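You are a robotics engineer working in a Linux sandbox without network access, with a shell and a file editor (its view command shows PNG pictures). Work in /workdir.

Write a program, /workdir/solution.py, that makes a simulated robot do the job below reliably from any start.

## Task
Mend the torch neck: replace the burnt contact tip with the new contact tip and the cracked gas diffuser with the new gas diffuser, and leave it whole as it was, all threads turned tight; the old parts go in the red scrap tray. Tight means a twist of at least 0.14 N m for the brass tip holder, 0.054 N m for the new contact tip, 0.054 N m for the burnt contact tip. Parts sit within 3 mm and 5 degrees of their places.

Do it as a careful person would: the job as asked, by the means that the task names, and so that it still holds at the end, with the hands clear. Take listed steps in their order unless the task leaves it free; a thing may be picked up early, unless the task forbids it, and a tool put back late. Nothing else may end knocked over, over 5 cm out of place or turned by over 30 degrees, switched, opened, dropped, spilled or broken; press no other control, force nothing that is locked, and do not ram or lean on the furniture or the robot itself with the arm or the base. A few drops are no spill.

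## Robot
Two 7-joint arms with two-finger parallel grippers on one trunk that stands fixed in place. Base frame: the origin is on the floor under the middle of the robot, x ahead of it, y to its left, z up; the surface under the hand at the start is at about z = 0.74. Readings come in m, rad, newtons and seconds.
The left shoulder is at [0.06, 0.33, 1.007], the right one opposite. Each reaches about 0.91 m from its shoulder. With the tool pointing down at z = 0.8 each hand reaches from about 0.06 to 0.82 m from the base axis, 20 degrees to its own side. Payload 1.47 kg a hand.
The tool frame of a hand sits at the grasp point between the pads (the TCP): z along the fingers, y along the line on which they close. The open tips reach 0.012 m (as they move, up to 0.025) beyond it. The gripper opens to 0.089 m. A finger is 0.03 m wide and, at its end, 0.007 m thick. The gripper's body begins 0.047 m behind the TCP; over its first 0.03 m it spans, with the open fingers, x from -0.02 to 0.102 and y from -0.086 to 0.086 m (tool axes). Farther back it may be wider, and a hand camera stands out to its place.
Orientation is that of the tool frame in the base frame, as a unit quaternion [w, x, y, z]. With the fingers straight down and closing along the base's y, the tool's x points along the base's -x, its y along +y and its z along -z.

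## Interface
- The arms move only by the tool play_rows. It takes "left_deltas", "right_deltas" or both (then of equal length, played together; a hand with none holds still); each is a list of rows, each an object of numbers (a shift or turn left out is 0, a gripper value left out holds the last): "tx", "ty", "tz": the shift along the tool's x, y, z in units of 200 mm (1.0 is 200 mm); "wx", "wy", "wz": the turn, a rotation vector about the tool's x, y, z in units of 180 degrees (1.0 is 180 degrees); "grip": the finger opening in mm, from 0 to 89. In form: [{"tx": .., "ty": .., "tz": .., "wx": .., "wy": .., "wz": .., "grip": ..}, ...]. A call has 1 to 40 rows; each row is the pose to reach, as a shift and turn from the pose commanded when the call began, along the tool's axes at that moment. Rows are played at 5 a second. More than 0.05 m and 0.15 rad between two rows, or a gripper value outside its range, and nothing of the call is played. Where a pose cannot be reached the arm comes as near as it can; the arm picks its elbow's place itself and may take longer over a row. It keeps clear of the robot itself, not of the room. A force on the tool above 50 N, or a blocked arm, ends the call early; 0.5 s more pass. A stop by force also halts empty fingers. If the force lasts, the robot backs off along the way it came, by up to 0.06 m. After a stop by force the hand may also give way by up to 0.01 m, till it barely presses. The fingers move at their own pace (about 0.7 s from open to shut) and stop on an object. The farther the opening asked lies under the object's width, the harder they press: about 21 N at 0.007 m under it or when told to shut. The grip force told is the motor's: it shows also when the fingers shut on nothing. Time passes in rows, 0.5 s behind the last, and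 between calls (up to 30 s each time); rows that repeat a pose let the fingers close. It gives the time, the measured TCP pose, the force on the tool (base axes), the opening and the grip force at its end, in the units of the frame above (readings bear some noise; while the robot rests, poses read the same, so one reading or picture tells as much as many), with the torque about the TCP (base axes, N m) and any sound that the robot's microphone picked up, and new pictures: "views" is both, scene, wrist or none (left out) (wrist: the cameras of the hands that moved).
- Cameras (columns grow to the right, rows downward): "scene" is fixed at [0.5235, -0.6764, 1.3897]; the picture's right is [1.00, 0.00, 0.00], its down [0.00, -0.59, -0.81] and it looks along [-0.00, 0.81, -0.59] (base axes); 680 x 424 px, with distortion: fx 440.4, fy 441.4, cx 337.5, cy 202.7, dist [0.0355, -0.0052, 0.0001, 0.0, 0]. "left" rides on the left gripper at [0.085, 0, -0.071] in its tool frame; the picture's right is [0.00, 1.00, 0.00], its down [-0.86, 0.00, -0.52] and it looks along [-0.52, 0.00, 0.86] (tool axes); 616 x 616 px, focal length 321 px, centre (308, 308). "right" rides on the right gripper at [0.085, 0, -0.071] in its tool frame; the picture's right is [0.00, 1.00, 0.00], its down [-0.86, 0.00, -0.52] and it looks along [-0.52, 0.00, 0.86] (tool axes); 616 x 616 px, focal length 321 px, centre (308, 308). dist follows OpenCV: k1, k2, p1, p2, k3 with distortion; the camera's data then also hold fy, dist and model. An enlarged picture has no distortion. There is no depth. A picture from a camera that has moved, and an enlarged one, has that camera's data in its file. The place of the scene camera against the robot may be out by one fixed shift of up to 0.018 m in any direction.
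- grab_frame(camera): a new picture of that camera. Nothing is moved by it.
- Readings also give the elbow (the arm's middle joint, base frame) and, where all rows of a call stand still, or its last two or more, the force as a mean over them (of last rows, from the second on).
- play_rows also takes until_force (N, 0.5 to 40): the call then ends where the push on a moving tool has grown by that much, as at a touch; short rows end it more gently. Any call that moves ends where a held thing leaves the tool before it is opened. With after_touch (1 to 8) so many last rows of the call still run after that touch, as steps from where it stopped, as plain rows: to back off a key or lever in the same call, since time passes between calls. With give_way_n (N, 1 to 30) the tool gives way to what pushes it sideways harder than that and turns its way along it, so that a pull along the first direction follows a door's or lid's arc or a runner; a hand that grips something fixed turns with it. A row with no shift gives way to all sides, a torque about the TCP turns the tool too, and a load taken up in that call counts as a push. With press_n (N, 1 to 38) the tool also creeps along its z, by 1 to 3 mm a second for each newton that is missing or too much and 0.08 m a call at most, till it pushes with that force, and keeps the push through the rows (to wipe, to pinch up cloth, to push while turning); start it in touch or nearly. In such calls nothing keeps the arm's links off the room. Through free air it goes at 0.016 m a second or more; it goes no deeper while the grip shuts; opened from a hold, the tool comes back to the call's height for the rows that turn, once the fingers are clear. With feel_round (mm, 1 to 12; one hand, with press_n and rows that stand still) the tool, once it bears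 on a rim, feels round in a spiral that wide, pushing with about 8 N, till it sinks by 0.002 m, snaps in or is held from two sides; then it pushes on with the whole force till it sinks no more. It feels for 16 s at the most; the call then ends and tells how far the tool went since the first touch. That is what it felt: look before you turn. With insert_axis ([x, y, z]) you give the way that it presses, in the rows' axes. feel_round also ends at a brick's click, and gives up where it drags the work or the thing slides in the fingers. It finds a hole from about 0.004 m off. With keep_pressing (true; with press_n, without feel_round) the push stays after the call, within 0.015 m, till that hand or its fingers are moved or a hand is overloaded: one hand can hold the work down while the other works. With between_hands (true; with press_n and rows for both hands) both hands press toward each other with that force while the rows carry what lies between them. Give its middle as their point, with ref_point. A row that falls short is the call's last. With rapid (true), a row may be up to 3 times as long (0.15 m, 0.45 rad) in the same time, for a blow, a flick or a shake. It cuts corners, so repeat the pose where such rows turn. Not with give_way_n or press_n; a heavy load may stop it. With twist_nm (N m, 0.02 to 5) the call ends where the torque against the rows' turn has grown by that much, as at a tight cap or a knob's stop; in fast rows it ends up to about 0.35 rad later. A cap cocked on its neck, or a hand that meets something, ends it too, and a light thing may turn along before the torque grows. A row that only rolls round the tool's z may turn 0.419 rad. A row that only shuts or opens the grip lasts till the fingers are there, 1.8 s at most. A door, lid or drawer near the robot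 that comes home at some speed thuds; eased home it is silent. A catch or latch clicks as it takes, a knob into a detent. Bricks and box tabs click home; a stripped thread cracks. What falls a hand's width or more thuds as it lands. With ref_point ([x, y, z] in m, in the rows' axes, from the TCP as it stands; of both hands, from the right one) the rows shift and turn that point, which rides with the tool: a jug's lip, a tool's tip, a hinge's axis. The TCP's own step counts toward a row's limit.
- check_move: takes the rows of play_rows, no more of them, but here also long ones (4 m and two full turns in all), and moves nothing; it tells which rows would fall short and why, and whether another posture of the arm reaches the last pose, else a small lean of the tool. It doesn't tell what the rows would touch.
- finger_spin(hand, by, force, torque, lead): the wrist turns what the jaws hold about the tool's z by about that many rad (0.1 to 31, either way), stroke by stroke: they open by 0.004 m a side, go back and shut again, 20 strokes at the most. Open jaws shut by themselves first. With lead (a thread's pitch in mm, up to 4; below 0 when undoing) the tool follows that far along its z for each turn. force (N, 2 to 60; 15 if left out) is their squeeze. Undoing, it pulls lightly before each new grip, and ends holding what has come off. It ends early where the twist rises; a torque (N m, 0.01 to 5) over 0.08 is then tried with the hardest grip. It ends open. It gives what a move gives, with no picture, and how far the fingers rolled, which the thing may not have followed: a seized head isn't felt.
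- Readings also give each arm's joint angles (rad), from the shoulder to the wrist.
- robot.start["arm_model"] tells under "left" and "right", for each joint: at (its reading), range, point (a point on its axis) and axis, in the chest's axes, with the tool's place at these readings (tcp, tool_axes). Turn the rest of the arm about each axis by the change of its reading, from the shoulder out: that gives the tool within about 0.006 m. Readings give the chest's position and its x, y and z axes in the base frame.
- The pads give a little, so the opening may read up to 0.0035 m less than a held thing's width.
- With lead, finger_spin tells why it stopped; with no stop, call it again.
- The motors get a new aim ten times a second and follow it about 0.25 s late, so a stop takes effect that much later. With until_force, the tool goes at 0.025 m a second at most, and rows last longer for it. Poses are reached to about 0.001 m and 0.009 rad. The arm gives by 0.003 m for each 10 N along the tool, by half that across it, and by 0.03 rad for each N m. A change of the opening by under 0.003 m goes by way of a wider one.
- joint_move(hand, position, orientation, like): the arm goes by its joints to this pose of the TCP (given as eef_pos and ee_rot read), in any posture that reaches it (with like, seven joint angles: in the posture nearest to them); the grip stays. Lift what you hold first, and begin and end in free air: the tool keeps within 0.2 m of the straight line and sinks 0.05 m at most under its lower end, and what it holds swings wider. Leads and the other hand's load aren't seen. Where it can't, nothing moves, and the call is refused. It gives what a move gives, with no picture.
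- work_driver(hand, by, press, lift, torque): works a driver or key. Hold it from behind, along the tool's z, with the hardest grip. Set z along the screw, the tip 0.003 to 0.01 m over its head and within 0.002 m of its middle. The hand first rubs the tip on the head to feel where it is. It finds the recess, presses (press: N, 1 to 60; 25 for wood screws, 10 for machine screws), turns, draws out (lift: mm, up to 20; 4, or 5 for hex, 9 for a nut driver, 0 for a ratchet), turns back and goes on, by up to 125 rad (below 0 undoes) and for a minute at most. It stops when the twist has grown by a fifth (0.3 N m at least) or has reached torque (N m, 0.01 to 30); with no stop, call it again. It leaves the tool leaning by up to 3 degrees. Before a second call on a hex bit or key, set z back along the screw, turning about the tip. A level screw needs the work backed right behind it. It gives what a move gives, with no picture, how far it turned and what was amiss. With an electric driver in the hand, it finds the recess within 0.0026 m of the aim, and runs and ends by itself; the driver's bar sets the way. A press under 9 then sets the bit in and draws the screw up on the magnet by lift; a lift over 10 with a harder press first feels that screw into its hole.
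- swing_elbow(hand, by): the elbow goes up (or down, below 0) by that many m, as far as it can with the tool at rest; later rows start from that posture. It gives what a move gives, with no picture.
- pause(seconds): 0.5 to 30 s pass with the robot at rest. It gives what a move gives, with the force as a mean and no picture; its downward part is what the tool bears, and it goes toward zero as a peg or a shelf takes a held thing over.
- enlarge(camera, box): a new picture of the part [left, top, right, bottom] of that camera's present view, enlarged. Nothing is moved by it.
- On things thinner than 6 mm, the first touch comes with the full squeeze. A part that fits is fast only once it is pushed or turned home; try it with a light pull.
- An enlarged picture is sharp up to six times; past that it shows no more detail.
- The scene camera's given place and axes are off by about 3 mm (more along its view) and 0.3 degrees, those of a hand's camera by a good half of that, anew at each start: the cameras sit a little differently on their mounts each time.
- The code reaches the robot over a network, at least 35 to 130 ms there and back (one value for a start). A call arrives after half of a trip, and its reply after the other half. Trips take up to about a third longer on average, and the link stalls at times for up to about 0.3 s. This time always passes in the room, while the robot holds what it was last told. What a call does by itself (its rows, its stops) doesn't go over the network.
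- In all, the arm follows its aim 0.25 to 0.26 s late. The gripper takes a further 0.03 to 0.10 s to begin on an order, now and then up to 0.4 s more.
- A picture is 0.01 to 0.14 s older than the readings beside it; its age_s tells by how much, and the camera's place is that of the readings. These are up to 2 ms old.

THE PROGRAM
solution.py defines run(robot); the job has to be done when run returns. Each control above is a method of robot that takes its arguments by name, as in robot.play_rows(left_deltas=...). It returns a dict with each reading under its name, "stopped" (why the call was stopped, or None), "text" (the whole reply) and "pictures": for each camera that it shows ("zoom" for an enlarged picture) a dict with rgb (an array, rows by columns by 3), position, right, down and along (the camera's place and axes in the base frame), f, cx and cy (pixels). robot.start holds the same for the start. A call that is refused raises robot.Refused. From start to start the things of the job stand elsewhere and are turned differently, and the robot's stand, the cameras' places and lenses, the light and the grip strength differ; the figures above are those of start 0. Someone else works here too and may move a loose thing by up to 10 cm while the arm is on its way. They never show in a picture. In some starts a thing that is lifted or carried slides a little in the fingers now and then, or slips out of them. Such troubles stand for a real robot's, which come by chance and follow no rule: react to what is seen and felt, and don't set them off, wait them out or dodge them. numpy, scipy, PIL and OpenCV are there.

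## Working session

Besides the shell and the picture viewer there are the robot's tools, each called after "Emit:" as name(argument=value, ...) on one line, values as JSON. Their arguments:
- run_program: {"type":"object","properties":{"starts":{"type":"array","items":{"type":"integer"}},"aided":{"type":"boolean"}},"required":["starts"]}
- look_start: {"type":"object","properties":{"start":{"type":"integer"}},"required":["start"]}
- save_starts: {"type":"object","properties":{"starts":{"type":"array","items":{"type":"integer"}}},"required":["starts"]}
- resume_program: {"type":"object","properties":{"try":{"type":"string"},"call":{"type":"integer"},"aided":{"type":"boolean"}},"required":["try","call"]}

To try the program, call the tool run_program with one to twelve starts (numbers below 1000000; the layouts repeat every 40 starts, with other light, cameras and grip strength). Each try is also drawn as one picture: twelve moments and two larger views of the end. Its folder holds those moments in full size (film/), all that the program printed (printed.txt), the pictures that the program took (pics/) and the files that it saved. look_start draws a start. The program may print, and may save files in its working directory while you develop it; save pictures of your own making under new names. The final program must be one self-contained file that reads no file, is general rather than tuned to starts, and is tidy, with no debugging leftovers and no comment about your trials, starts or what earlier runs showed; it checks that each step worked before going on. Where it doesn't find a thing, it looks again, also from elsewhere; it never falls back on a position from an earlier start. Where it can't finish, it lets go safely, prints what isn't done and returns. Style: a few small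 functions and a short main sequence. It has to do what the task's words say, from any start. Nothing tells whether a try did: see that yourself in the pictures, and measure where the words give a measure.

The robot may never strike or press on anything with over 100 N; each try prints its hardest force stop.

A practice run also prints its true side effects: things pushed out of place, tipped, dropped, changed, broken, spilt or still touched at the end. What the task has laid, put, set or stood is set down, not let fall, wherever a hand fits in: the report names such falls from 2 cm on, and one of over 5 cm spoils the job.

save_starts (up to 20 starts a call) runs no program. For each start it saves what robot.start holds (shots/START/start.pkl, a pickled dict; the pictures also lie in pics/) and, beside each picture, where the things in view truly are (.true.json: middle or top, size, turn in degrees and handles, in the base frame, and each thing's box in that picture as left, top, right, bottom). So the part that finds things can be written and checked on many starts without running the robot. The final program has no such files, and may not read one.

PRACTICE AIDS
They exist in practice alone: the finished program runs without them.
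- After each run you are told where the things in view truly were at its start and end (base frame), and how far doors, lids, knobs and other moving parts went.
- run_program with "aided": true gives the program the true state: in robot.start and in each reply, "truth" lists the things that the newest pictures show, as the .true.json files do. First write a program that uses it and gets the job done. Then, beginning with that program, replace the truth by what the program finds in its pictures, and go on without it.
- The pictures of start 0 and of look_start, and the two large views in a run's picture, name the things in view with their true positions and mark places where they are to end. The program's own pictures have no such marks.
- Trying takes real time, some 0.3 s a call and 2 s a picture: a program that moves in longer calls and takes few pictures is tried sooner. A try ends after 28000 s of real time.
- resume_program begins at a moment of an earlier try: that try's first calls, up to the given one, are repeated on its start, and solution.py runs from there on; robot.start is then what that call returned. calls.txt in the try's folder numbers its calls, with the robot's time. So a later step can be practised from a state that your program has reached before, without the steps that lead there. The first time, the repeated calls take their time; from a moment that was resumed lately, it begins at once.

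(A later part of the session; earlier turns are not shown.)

```bash
cd /workdir && cat src/e_job.py src/z_debug.py
```

```text
def over_torch(bench, hand, turn=45, **options):
    """Bring a hand upright over the torch, its wrist wound by that many degrees from its stop."""
    angles = (hand.bearing(bench.torch) + hand.side * turn, 0)
    bench.use(hand).travel(bench.torch, angles, **options)
    return angles


def calibrate(bench, hand):
    """Find the camera's mounting error, and the torch's exact place, from the nozzle seen from three sides."""
    seen, axes = [], []
    for turn in (215, 130, 45):
        angles = (hand.bearing(bench.torch) + hand.side * turn, 0)
        if not seen:
            over_torch(bench, hand, turn, grip=0.05)
        hand.settle(at(bench.torch, TORCH_TOP + 0.045), angles, within=0.002)
        pose = bench.seated(bench.nozzle)
        view = hand.zoom(pose.middle + 0.02 * UP, 0.036)
        pose, support = fit(NOZZLE_SHAPE, view, pose, shifts(*np.eye(3) * 0.012))
        show('calib', hand, bench.nozzle, view, pose, support)  # DEBUG
        if support < SUPPORT:
            raise Retry('the nozzle is not where it was seen')
        seen.append(pose.middle - [0, 0, bench.seated(bench.nozzle).middle[2]])
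        axes.append(np.c_[np.eye(3)[:, :2], -view.axes])
    solution = np.linalg.lstsq(np.vstack(axes), np.hstack(seen), rcond=None)[0]
    miss = np.abs(np.vstack(axes) @ solution - np.hstack(seen)).max()
    say(f'calibrated {hand.name} torch {solution[:2]} offset {solution[2:] * 1000} miss {miss * 1000:.2f}')  # DEBUG
    if miss > 0.001:
        raise Retry('the views of the nozzle disagree')
    bench.torch, hand.offset, hand.calibrated = at(solution, 0), hand.offset + solution[2:], True


def calibrate_afar(bench, hand):
    """Find the mounting error of a camera from one view of the nozzle, whose place is known."""
    toward = hand.bearing(bench.torch)
    place = at(bench.torch - 0.085 * heading(toward), TRAVEL_Z + 0.01)
    bench.use(hand).travel(place, (toward + 25 * hand.side, 0), grip=0.089)
    known = bench.seated(bench.nozzle)
    view = hand.zoom(known.middle, 0.055)
    pose, support = fit(NOZZLE_SHAPE, view, known, shifts(*np.eye(3) * 0.008))
    show('afar', hand, bench.nozzle, view, pose, support)  # DEBUG
    if support < SUPPORT:
        raise Retry('the nozzle is not where it was seen')
    hand.offset, hand.calibrated = hand.offset + (known.middle - pose.middle) @ view.axes, True
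    say(f'calibrated afar {hand.name} offset {hand.offset * 1000}')  # DEBUG


def survey(bench):
    """Find the torch, the tray and the new parts, and calibrate both hand cameras."""
    for _ in bench.scan():
        if bench.torch is None:
            bench.spot_torch()
        if bench.torch is not None:
            found = [part.pose or bench.spot(part) for part in (bench.new_tip, bench.new_diffuser)]
            if all(found) and bench.tray:
                break
    else:
        raise Stuck('the torch, the tray and the new parts were not all found')
    if not bench.torch_hands():
        raise Stuck('the torch is out of reach')
    for part in bench.nozzle, bench.old_tip, bench.old_diffuser:
        part.on_torch = True
    for hand in sorted(bench.hands, key=lambda hand: (hand not in bench.torch_hands(), hand is not bench.hand)):
        if not hand.calibrated:
            (calibrate if hand in bench.torch_hands() else calibrate_afar)(bench, hand)


def height_on_torch(bench, part):
    """How far above its seat the part sits on the torch; None if it is not there."""
    hands = bench.torch_hands()
    hand = bench.hand if bench.hand in hands else hands[0]
    if apart(hand.pos, bench.torch) > 0.003 or abs(hand.angles[1]) > 5:
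        over_torch(bench, hand)
    hand.glide(at(bench.torch, max(hand.pos[2], TORCH_TOP + 0.045)), grip=0.05)
    home = bench.seated(part)
    view = hand.zoom(home.middle + 0.008 * UP, 0.4 * part.shape.length + 0.02)
    span = 0.12 * part.shape.length + 0.006
    pose, support = fit(part.shape, view, Pose(home.middle + 0.8 * span * UP, UP),
                        shifts(*np.diag([0.0003, 0.0003, span])))
    show('on torch', hand, part, view, pose, support)  # DEBUG
    part.on_torch = support > SEATED_SUPPORT and has_colour(part, view, pose, hand.grey)
    return pose.middle[2] - home.middle[2] if part.on_torch else None


def grip_on_torch(bench, hand, fingertips, opening, turn=45):
    """Lower the open fingers round the torch until their tips are at that height."""
    if hand is not bench.hand or apart(hand.pos, bench.torch) > 0.003 or abs(hand.angles[1]) > 5:
        over_torch(bench, hand, turn)
    angles = (hand.bearing(bench.torch) + hand.side * turn, 0)
    hand.settle(at(bench.torch, TORCH_TOP + FINGERTIP + 0.012), angles, within=0.0005, grip=opening)
    if hand.lower(fingertips + FINGERTIP, force=6):
        hand.rise()
        raise Retry('the fingers met something on the torch')
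    hand.settle(at(bench.torch, fingertips + FINGERTIP), angles, within=0.0004)


def spin(hand, by, **options):
    return hand.call('finger_spin', hand=hand.name, by=by, lead=np.copysign(THREAD_PITCH, by), **options)['text']


def take_off(bench, hand, part, height=0.0):
    """Take a part off the torch: a tip unscrews, the others pull off."""
    grip_on_torch(bench, hand, part.seat + height + part.hold, part.width + 0.014)
    pose = Pose(bench.seated(part).middle + height * UP, UP)
    if part.shape is TIP_SHAPE:
        held = hand.to_tool(pose)
        if not any('come off' in spin(hand, -31, force=force) for force in (20, 60, 60)):
            raise Retry(f'the {part.name} does not come off')
        pose = hand.to_base(held)
    hand.seize(part, pose)
    hand.glide(hand.pos + 0.022 * UP, step=0.003)
    hand.rise()
    if not hand.inspect():
        say('   not made out after taking off')  # DEBUG
    hand.rise()
    part.on_torch, part.pose = False, None


def grasps(bench, part, pitches):
    """Ways (cost, tcp, yaw, pitch) to take a part from where it rests."""
    middle, axis = part.pose
    floor, options = bench.floor(middle), []
    for yaw, pitch in product(range(0, 360, 15), pitches):
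        rot = orient(yaw, pitch)
        lowest = FINGERTIP * np.cos(np.radians(pitch)) + 0.015 * abs(np.sin(np.radians(pitch)))
        pinch = rot.apply([0, 0, max(FINGERTIP - 0.4 * (part.shape.length - part.hold), 0.005)])
        options.append((abs(pitch) / 12, at(middle - pinch, floor + part.hold + lowest), yaw, pitch))
    return options


def pick(bench, part, hands, pitches=(0, 15, -15, 28, -28, 40, -40)):
    """Take a loose part from the table, looking again on the way down; returns the hand, or None if none can."""
    opening = part.width + 0.014
    for _ in range(4):
        way = bench.plan(hands, grasps(bench, part, pitches), opening, part)
        if way is None:
            return None
        hand, tcp, angles = way
        if hand is bench.hand and apart(hand.pos, tcp) < 0.012 and np.abs(hand.angles - angles).max() < 20 and _:
            break
        bench.use(hand).travel(tcp, angles, grip=opening)
        bench.look()
        if not bench.spot(part):
            bench.find(part)
    else:
        raise Retry(f'the {part.name} does not stay put')
    say(f'pick {part.name} {hand.name} {tcp} {np.round(angles)}')  # DEBUG
    hand.settle(at(tcp, hand.pos[2]), angles, within=0.002)
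    hand.glide(tcp + (part.shape.length - part.hold + 0.02) * UP, angles, step=0.025)
    pose = bench.examine(part, part.pose.middle, [part.pose.axis], 0.005)
    if pose is None:
        raise Retry(f'the {part.name} is no longer where it was')
    tcp, part.pose = tcp + at(pose.middle - part.pose.middle, 0), pose
    hand.settle(tcp + (part.shape.length - part.hold + 0.006) * UP, angles, within=0.0007)
    if hand.lower(tcp[2] + 0.002, force=3):
        raise Retry(f'the fingers met something beside the {part.name}')
    hand.settle(tcp, angles, within=0.0004)
    hand.seize(part, pose)
    hand.glide(hand.pos + 0.03 * UP, step=0.01)
    hand.inspect()
    hand.rise()
    part.pose = None
    return hand


def upright_pitch(hand):
    """The pitch at which the load stands upright."""
    x, _, z = hand.held.axis
    return np.degrees(np.arctan2(-x, -z))


def put_down(bench, hand, places, pitches):
    """Set the load down at the first of the places that is in reach; tells whether there was one."""
    part, before = hand.load, None
    for _ in range(3):
        way = None
        for place in places():
            options = []
            for yaw, pitch in product(range(0, 360, 15), pitches()):
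                rot = orient(yaw, pitch)
                upright = abs(rot.apply(hand.held.axis)[2])
                height = part.shape.length / 2 * upright + part.shape.radius * np.sqrt(max(1 - upright ** 2, 0))
                options.append((abs(pitch) / 12, at(place, bench.floor(place) + height) - rot.apply(hand.held.middle), yaw, pitch))
            way = bench.plan([hand], options, part.width + 0.01, part)
            if way:
                break
        if way is None:
            return False
        _, tcp, angles = way
        if before is not None and apart(tcp, before) < 0.03:
            break
        hand.travel(tcp, angles)
        bench.look()
        hand.inspect()
        before = tcp
    say(f'put {part.name} {hand.name} {tcp} {np.round(angles)}')  # DEBUG
    hand.travel(tcp, angles)
    hand.glide(tcp + 0.03 * UP, angles, step=0.025)
    if not (hand.lower(tcp[2] + 0.005) or hand.lower(tcp[2] - 0.012, force=2, step=0.001)):
        say('   no touch')  # DEBUG
    say(f'   touched at {(hand.pos[2] - tcp[2]) * 1000:.1f} mm, force {hand.read("force")}')  # DEBUG
    hand.release()
    hand.glide(hand.pos + (part.shape.length - part.hold + 0.005) * UP, step=0.008)
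    hand.rise()
    return True


def stand(bench, hand, takers):
    """Stand the load on a free spot from which one of the takers can lift it with its tool upright."""
    def places():
        return [spot for spot in bench.free_spots(hand.load)
                if any(taker.reaches(at(spot, TRAVEL_Z + 0.02), DOWN) for taker in takers)]
    if not put_down(bench, hand, places, lambda: [upright_pitch(hand)]):
        raise Stuck(f'there is no room to stand the {hand.load.name}')


def fetch(bench, part, hands):
    """Get a loose part upright into one of these hands, by way of a free spot where that is needed."""
    for _ in range(4):
        if part.pose is None:
            bench.find(part)
        hand = pick(bench, part, hands, pitches=(0,)) or pick(bench, part, bench.hands)
        if hand is None:
            raise Stuck(f'the {part.name} cannot be grasped where it is')
        if hand in hands and abs(upright_pitch(hand)) < 3:
            return hand
        stand(bench, hand, hands)
    raise Retry(f'the {part.name} does not sit well in the fingers')


def tray_places(bench, part):
    """Places in the tray, one half of it for each old part."""
    way = 1 if part is bench.old_tip else -1
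    across = np.cross(UP, bench.tray.axis)
    return [bench.tray.middle + way * along * bench.tray.axis + aside * across
            for along in (0.022, 0.0, -0.022) for aside in (0, 0.012, -0.012)]


def scrap(bench, part):
    """Take an old part off the torch and lay it in the tray."""
    if part.on_torch:
        hand = min(bench.torch_hands(), key=lambda hand: apart(hand.shoulder, bench.tray.middle))
        take_off(bench, hand, part)
    else:
        hand = fetch(bench, part, bench.hands)
    if not put_down(bench, hand, lambda: tray_places(bench, part), lambda: (0, 15, -15, 30, -30)):
        other = [other for other in bench.hands if other is not hand]
        stand(bench, hand, other)
        hand = fetch(bench, part, other)
        if not put_down(bench, hand, lambda: tray_places(bench, part), lambda: (0, 15, -15, 30, -30)):
            raise Stuck('the tray is out of reach')


def bare_torch(bench):
    """Pull the nozzle off and stand it aside."""
    hands = bench.torch_hands()
    hand = bench.hand if bench.hand in hands else hands[0]
    take_off(bench, hand, bench.nozzle)
    stand(bench, hand, hands)


def tighten(hand, by, torque, force):
    """Screw in until the torque has been reached twice."""
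    reached = 0
    for _ in range(5):
        reached += 'rose to the torque' in spin(hand, by, torque=torque, force=force)
        if reached == 2:
            return
    raise Retry('the thread does not come tight')


def tighten_holder(bench):
    hands = bench.torch_hands()
    hand = bench.hand if bench.hand in hands else hands[0]
    flats = 120 - hand.side * hand.bearing(bench.torch) % 60
    grip_on_torch(bench, hand, HEXAGON + 0.0015, 0.032, turn=flats)
    tighten(hand, 3, torque=0.2, force=30)
    hand.rise()


def insert(bench, hand, part, entry, depth):
    """Bring the load's foot down the torch's axis, past the level entry, by at least depth; returns its height."""
    yaw = hand.bearing(bench.torch) + hand.side * 45

    def aim(foot):
        angles = (yaw, upright_pitch(hand))
        return at(bench.torch, foot + part.shape.length / 2) - orient(*angles).apply(hand.held.middle), angles

    def foot():
        return hand.to_base(hand.held).middle[2] - part.shape.length / 2

    hand.travel(*aim(entry))
    hand.inspect()
    part.on_torch = True
    hand.settle(*aim(entry + 0.006), within=0.00025, step=0.02)
    hand.lower(aim(part.seat - 0.001)[0][2], force=3, step=0.0015)
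    say(f'   insert {part.name}: foot {foot():.4f} pos {hand.pos} aim {aim(foot())[0]} force {hand.read("force")}')  # DEBUG
    if foot() > entry - depth:
        hand.play([(hand.pos, hand.rot)] * 2, press_n=8, feel_round=2)
        say(f'   felt round: foot {foot():.4f} pos {hand.pos} force {hand.read("force")}')  # DEBUG
    return foot()


def fit_diffuser(bench):
    part = bench.new_diffuser
    hand = fetch(bench, part, bench.torch_hands())
    insert(bench, hand, part, HOLDER_TOP, 0.003)
    hand.release()
    say(f'diffuser height {height_on_torch(bench, part)}')  # DEBUG


def fit_tip(bench):
    part = bench.new_tip
    hand = fetch(bench, part, bench.torch_hands())
    insert(bench, hand, part, HOLDER_TOP, 0.001)
    hand.load = None
    tighten(hand, 31, torque=0.078, force=20)
    say(f'tip height {height_on_torch(bench, part)}')  # DEBUG


def fit_nozzle(bench):
    part = bench.nozzle
    hand = fetch(bench, part, bench.torch_hands())
    insert(bench, hand, part, TORCH_TOP, 0.06)
    hand.play([(hand.pos, hand.rot)] * 5, press_n=15)
    hand.release()
    say(f'nozzle height {height_on_torch(bench, part)}')  # DEBUG


def run(robot):
    bench = Bench(robot)
    start(robot, bench)  # DEBUG
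    steps = [survey, bare_torch, lambda b: scrap(b, b.old_tip), lambda b: scrap(b, b.old_diffuser), tighten_holder,
             fit_diffuser, fit_tip, fit_nozzle]
    try:
        for step in steps:
            step(bench)
    except (Stuck, Retry) as trouble:
        say(f'TROUBLE {trouble}')
        print('not done:', trouble)
    for hand in bench.hands:
        bench.park(hand)
    finish(bench)  # DEBUG
np.set_printoptions(precision=4, suppress=True, linewidth=200)
_dbg = dict(n=0, t=0, log=None, ims=[], truth={})
def say(text):
    if _dbg['log'] is None: _dbg['log'] = open('log.txt', 'w')
    _dbg['log'].write(f"[{_dbg['t']:6.1f}] {text}\n"); _dbg['log'].flush()
def start(robot, bench):
    _dbg['bench'] = bench
def trace(hand, control, arguments, reply):
    _dbg['t'] = reply.get('t', _dbg['t']); _dbg['n'] += 1
    for t in reply.get('truth') or []: _dbg['truth'][t['name']] = t
    extra = [l for l in reply['text'].split('\n') if l and not l.startswith(('left_', 'right_', 'chest', 't:', 'right joints', 'left joints'))]
    if control in ('grab_frame', 'enlarge'): return
    rows = arguments.get(hand.name + '_deltas')
    opts = {k: v for k, v in arguments.items() if not k.endswith('deltas') and k != 'hand'}
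    if rows and 'grip' in rows[-1]: opts['grip'] = rows[-1]['grip']
    say(f"      .{_dbg['n']} {hand.name[0]} {control[:6]} {len(rows or [])} {opts or ''} p{hand.pos} a{hand.angles.round(1)} w{hand.width*1000:.1f}/{hand.read('gripper_force')} F{hand.read('force')} Tz{hand.read('torque')[2]} j{hand.read('joint angles').round(1)} {'!! ' + str(extra) if extra or reply['stopped'] else ''}")
def show(tag, hand, part, view, pose, support):
    im = np.clip(view.rgb[:, :, ::-1] * 1.4, 0, 255).astype(np.uint8).copy()
    for p in view.pixel(part.shape.edges(pose, view.pos)[0]):
        if np.all(np.abs(p) < 3000): cv2.circle(im, (int(p[0] * 16), int(p[1] * 16)), 22, (0, 255, 0), -1, cv2.LINE_AA, 4)
    im = cv2.resize(im, (300, 300), interpolation=cv2.INTER_AREA)
    cv2.putText(im, f"{_dbg['t']:.0f} {tag} {part.name[:9]} {support:.2f}", (2, 14), 0, 0.5, (0, 255, 255), 1)
    _dbg['ims'].append(im)
    ims = _dbg['ims'] + [np.zeros_like(im)] * (-len(_dbg['ims']) % 7)
    cv2.imwrite('fits.jpg', np.vstack([np.hstack(ims[i:i + 7]) for i in range(0, len(ims), 7)]))
    local = hand.to_tool(pose)
    where = f'tool {local.middle * 1000} ax {local.axis} exp {hand.held.middle * 1000}' if tag == 'inspect' else f'{pose.middle} ax {pose.axis}'
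    say(f"   see#{_dbg['n']} {tag} {part.name} {hand.name[0]} s={support:.2f} {where}")
def finish(bench):
    print('t', _dbg['t'], 'calls', _dbg['n'])
```

View /workdir/start0/pics/000_scene.png

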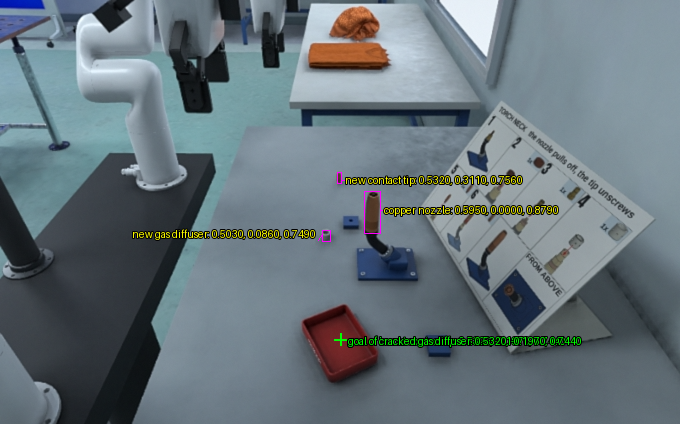

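```bash
cd /workdir && ls runs/013_start0 runs/013_start0/film shots/0 shots/0/pics; python - <<'P'
import json,glob
f=glob.glob('shots/17/pics/*scene*.true.json')[0]
d=json.load(open(f))
for t in (d if isinstance(d,list) else d.get('things',d)): print(t)
P
grep -v '^\[ *[0-9.]*\]       \.' runs/013_start0/log.txt | cut -c1-170 | head -90
```

```text
runs/013_start0:
calls.txt
film
film.png
fits.jpg
log.txt
pics
printed.txt
solution.py

runs/013_start0/film:
00_0s.png
01_17s.png
02_34s.png
03_52s.png
04_70s.png
05_146s.png
06_213s.png
07_238s.png
08_287s.png
09_350s.png
10_391s.png
11_442s.png

shots/0:
pics
start.pkl

shots/0/pics:
000_left.json
000_left.png
000_left.true.json
000_right.json
000_right.png
000_right.true.json
000_scene.json
000_scene.png
000_scene.true.json
{'name': 'new gas diffuser', 'centre': [0.61, 0.112, 0.749], 'size': [0.019, 0.019, 0.018], 'yaw': -110.0, 'tilt': 0, 'foot_top_z': [0.74, 0.758], 'box': [306, 155, 317, 169]}
{'name': 'new contact tip', 'centre': [0.593, -0.119, 0.746], 'size': [0.012, 0.012, 0.033], 'yaw': 1.0, 'tilt': 90, 'foot_top_z': [0.738, 0.754], 'box': [399, 238, 417, 252]}
{'name': 'copper nozzle', 'centre': [0.545, -0.05, 0.879], 'size': [0.026, 0.026, 0.081], 'yaw': -90.0, 'tilt': 0, 'foot_top_z': [0.838, 0.919], 'box': [353, 200, 372, 233]}
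{'name': 'burnt contact tip', 'centre': [0.545, -0.05, 0.904], 'size': [0.012, 0.012, 0.033], 'yaw': -90.0, 'tilt': 0, 'foot_top_z': [0.887, 0.92], 'box': [358, 204, 367, 212]}
{'name': 'neck scrap tray', 'top': [0.551, -0.246, 0.744], 'size': [0.114, 0.084], 'yaw': -106.0}
{'name': 'red scrap tray', 'centre': [0.551, -0.246, 0.752], 'size': [0.12, 0.09, 0.025], 'yaw': -106.0, 'tilt': 0, 'foot_top_z': [0.74, 0.765], 'box': [429, 266, 502, 356]}
[   4.5]    tray [ 531. -195.] [ 89. 117.] 27
[   4.5]    see#4 torch nozzle r s=0.77 [0.5955 0.0004 0.8757] ax [0. 0. 1.]
[   4.5]    see#5 examine new contact tip r s=0.78 [0.5315 0.3092 0.7552] ax [0. 0. 1.]
[   4.5]    colour new contact tip 0.95 0.56 0.37
[   4.5]    see#6 examine new gas diffuser r s=0.76 [0.5034 0.0857 0.747 ] ax [0. 0. 1.]
[   4.5]    colour new gas diffuser 1.16 1.11 1.07
[  14.1]    see#10 calib nozzle r s=0.80 [ 0.594  -0.0009  0.876 ] ax [0. 0. 1.]
[  17.4]    see#12 calib nozzle r s=0.70 [ 0.5956 -0.0013  0.8757] ax [0. 0. 1.]
[  20.7]    see#14 calib nozzle r s=0.73 [0.5958 0.0003 0.8758] ax [0. 0. 1.]
[  20.7] calibrated right torch [ 0.5949 -0.0003] offset [-0.7701  0.9975 -3.2667] miss 0.16
[  30.3]    see#19 calib nozzle l s=0.82 [ 0.5952 -0.0017  0.8816] ax [0. 0. 1.]
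[  33.6]    see#21 calib nozzle l s=0.75 [ 0.5928 -0.0016  0.8817] ax [0. 0. 1.]
[  36.9]    see#23 calib nozzle l s=0.75 [0.5926 0.0007 0.8814] ax [0. 0. 1.]
[  36.9] calibrated left torch [ 0.594  -0.0004] offset [-1.3766 -0.3148  2.6728] miss 0.18
[  47.4]    see#30 inspect nozzle l s=0.78 tool [-0.2689 -0.4457 11.3004] ax [ 0.0155 -0.004  -0.9999] exp [ 0.1933 -0.4804 11.0035]
[  49.2]    tray [ 516. -204.] [ 56. 120.] 27
[  49.2]    see#33 inspect nozzle l s=0.78 tool [-0.3407 -1.2783 11.0344] ax [ 0.0128 -0.0027 -0.9999] exp [-0.2689 -0.4457 11.3004]
[  49.2] put nozzle left [0.4135 0.0008 0.7915] [15. -1.]
[  56.0]    touched at 1.2 mm, force [-0.5  0.   0.2]
[ 195.0]    see#55 inspect burnt contact tip r s=0.65 tool [-0.5022  0.0227 19.9858] ax [-0.0196 -0.0039 -0.9998] exp [ 0.0212  0.2179 19.5021]
[ 197.6]    tray [ 532. -197.] [ 89. 118.] 27
[ 197.6]    see#58 inspect burnt contact tip r s=0.63 tool [-3.3485  0.4796 21.1923] ax [-0.0673 -0.003  -0.9977] exp [-0.5022  0.0227 19.9858]
[ 197.6] put burnt contact tip right [ 0.5196 -0.1745  0.7822] [-60.   0.]
[ 205.5]    touched at -2.6 mm, force [ 0.6  0.5 -0.2]
[ 224.3]    see#77 inspect cracked gas diffuser r s=0.70 tool [-0.7715  0.0503 19.8962] ax [ 0.0071  0.0003 -1.    ] exp [ 0.1709 -0.7335 19.6495]
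[ 226.7]    tray [ 532. -197.] [ 89. 118.] 27
[ 226.7]    see#80 inspect cracked gas diffuser r s=0.74 tool [-0.8013  0.2254 19.2558] ax [ 0.0079  0.0015 -1.    ] exp [-0.7715  0.0503 19.8962]
[ 226.7] put cracked gas diffuser right [ 0.5408 -0.2163  0.7726] [-60.   0.]
[ 233.8]    touched at 0.2 mm, force [ 0.4 -0.4  0.2]
[ 272.6]    see#100 examine new gas diffuser r s=0.81 [0.5028 0.0853 0.7492] ax [0. 0. 1.]
[ 272.6]    colour new gas diffuser 1.27 1.20 1.15
[ 272.6] pick new gas diffuser right [0.5028 0.0853 0.769 ] [-60.   0.]
[ 276.1]    see#103 examine new gas diffuser r s=0.79 [0.5029 0.0858 0.7495] ax [0. 0. 1.]
[ 276.1]    colour new gas diffuser 1.06 1.03 0.99
[ 284.8]    see#113 inspect new gas diffuser r s=0.60 tool [ 0.586  -0.0657 19.351 ] ax [ 0.0063  0.0005 -1.    ] exp [ 0.2004  0.5195 19.5067]
[ 289.1]    see#116 inspect new gas diffuser r s=0.61 tool [ 1.1725 -0.0226 19.8061] ax [ 0.0075  0.0007 -1.    ] exp [ 0.586  -0.0657 19.351 ]
[ 296.9]    insert new gas diffuser: foot 0.8920 pos [ 0.5953 -0.0006  0.921 ] aim [ 0.5953 -0.0007  0.921 ] force [-0.3  0.3 -0.4]
[ 315.5]    felt round: foot 0.8739 pos [0.5954 0.0003 0.9029] force [-1.9 -1.9  7.9]
[ 317.8]    see#127 on torch new gas diffuser r s=0.71 [0.5943 0.0001 0.8843] ax [0. 0. 1.]
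[ 317.8]    colour new gas diffuser 1.35 1.28 1.22
[ 317.8] diffuser height 0.0010640322555727222
[ 325.6]    see#133 examine new contact tip l s=0.64 [0.5304 0.3101 0.7566] ax [0. 0. 1.]
[ 325.6]    colour new contact tip 0.77 0.54 0.39
[ 325.6] pick new contact tip left [0.5304 0.3101 0.776 ] [60.  0.]
[ 328.9]    see#136 examine new contact tip l s=0.74 [0.53   0.3101 0.7567] ax [0. 0. 1.]
[ 328.9]    colour new contact tip 0.77 0.48 0.32
[ 336.5]    see#144 inspect new contact tip l s=0.63 tool [-3.0419  0.4229 23.0576] ax [-0.0707  0.0012 -0.9975] exp [ 0.2093 -0.0242 19.0494]
[ 340.1]    see#148 inspect new contact tip l s=0.62 tool [-3.5508  0.3417 23.117 ] ax [-0.0819  0.0029 -0.9966] exp [-3.0419  0.4229 23.0576]
[ 340.1] put new contact tip left [0.4716 0.2347 0.7794] [60.  5.]
[ 348.1]    touched at -3.7 mm, force [-0.2  0.3  0.7]
[ 353.9]    see#158 examine new contact tip l s=0.62 [0.4716 0.2378 0.7566] ax [0. 0. 1.]
[ 353.9]    colour new contact tip 0.74 0.51 0.38
[ 353.9] pick new contact tip left [0.4716 0.2378 0.776 ] [60.  0.]
[ 357.2]    see#161 examine new contact tip l s=0.76 [0.4717 0.2381 0.7567] ax [0. 0. 1.]
[ 357.2]    colour new contact tip 0.75 0.45 0.31
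[ 364.1]    see#168 inspect new contact tip l s=0.66 tool [-2.7476  0.3535 22.9328] ax [-0.0762  0.0007 -0.9971] exp [ 0.3375 -0.1393 19.1273]
[ 367.3]    see#172 inspect new contact tip l s=0.63 tool [-3.0499  0.5211 23.4284] ax [-0.0912 -0.0003 -0.9958] exp [-2.7476  0.3535 22.9328]
[ 367.3] put new contact tip left [0.4719 0.2349 0.7797] [60.  5.]
[ 375.2]    touched at -3.6 mm, force [ 0.7 -0.1  0.7]
[ 381.0]    see#182 examine new contact tip l s=0.61 [0.4726 0.2386 0.7566] ax [0. 0. 1.]
[ 381.0]    colour new contact tip 0.72 0.50 0.37
[ 381.0] pick new contact tip left [0.4726 0.2386 0.776 ] [60.  0.]
[ 384.4]    see#185 examine new contact tip l s=0.76 [0.4727 0.2381 0.7566] ax [0. 0. 1.]
[ 384.4]    colour new contact tip 0.80 0.49 0.33
[ 391.0]    see#192 inspect new contact tip l s=0.67 tool [-2.645   0.3045 22.1332] ax [-0.0628 -0.0053 -0.998 ] exp [ 0.1167  0.0361 19.283 ]
[ 394.6]    see#196 inspect new contact tip l s=0.64 tool [-4.5319  0.6382 23.461 ] ax [-0.0449 -0.0048 -0.999 ] exp [-2.645   0.3045 22.1332]
[ 394.6] put new contact tip left [0.4718 0.2345 0.7799] [60.  3.]
[ 402.5]    touched at -4.1 mm, force [ 0.6 -0.6  0.1]
[ 408.4]    see#206 examine new contact tip l s=0.62 [0.4721 0.2363 0.7566] ax [0. 0. 1.]
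[ 408.4]    colour new contact tip 0.82 0.57 0.42
[ 408.4] pick new contact tip left [0.4721 0.2363 0.776 ] [60.  0.]
[ 411.7]    see#209 examine new contact tip l s=0.75 [0.4723 0.2359 0.7567] ax [0. 0. 1.]
[ 411.7]    colour new contact tip 0.80 0.50 0.34
[ 421.6]    see#220 inspect new contact tip l s=0.63 tool [-4.0348  0.2669 23.9678] ax [-0.0821 -0.0038 -0.9966] exp [-0.321   0.3258 19.3173]
[ 424.9]    see#224 inspect new contact tip l s=0.62 tool [-4.2978  0.4095 23.7693] ax [-0.0907 -0.0035 -0.9959] exp [-4.0348  0.2669 23.9678]
[ 424.9] put new contact tip left [0.4511 0.2138 0.7799] [60.  5.]
[ 432.9]    touched at -3.8 mm, force [-0.2 -0.2 -0.3]
[ 437.4] TROUBLE the new contact tip does not sit well in the fingers
```

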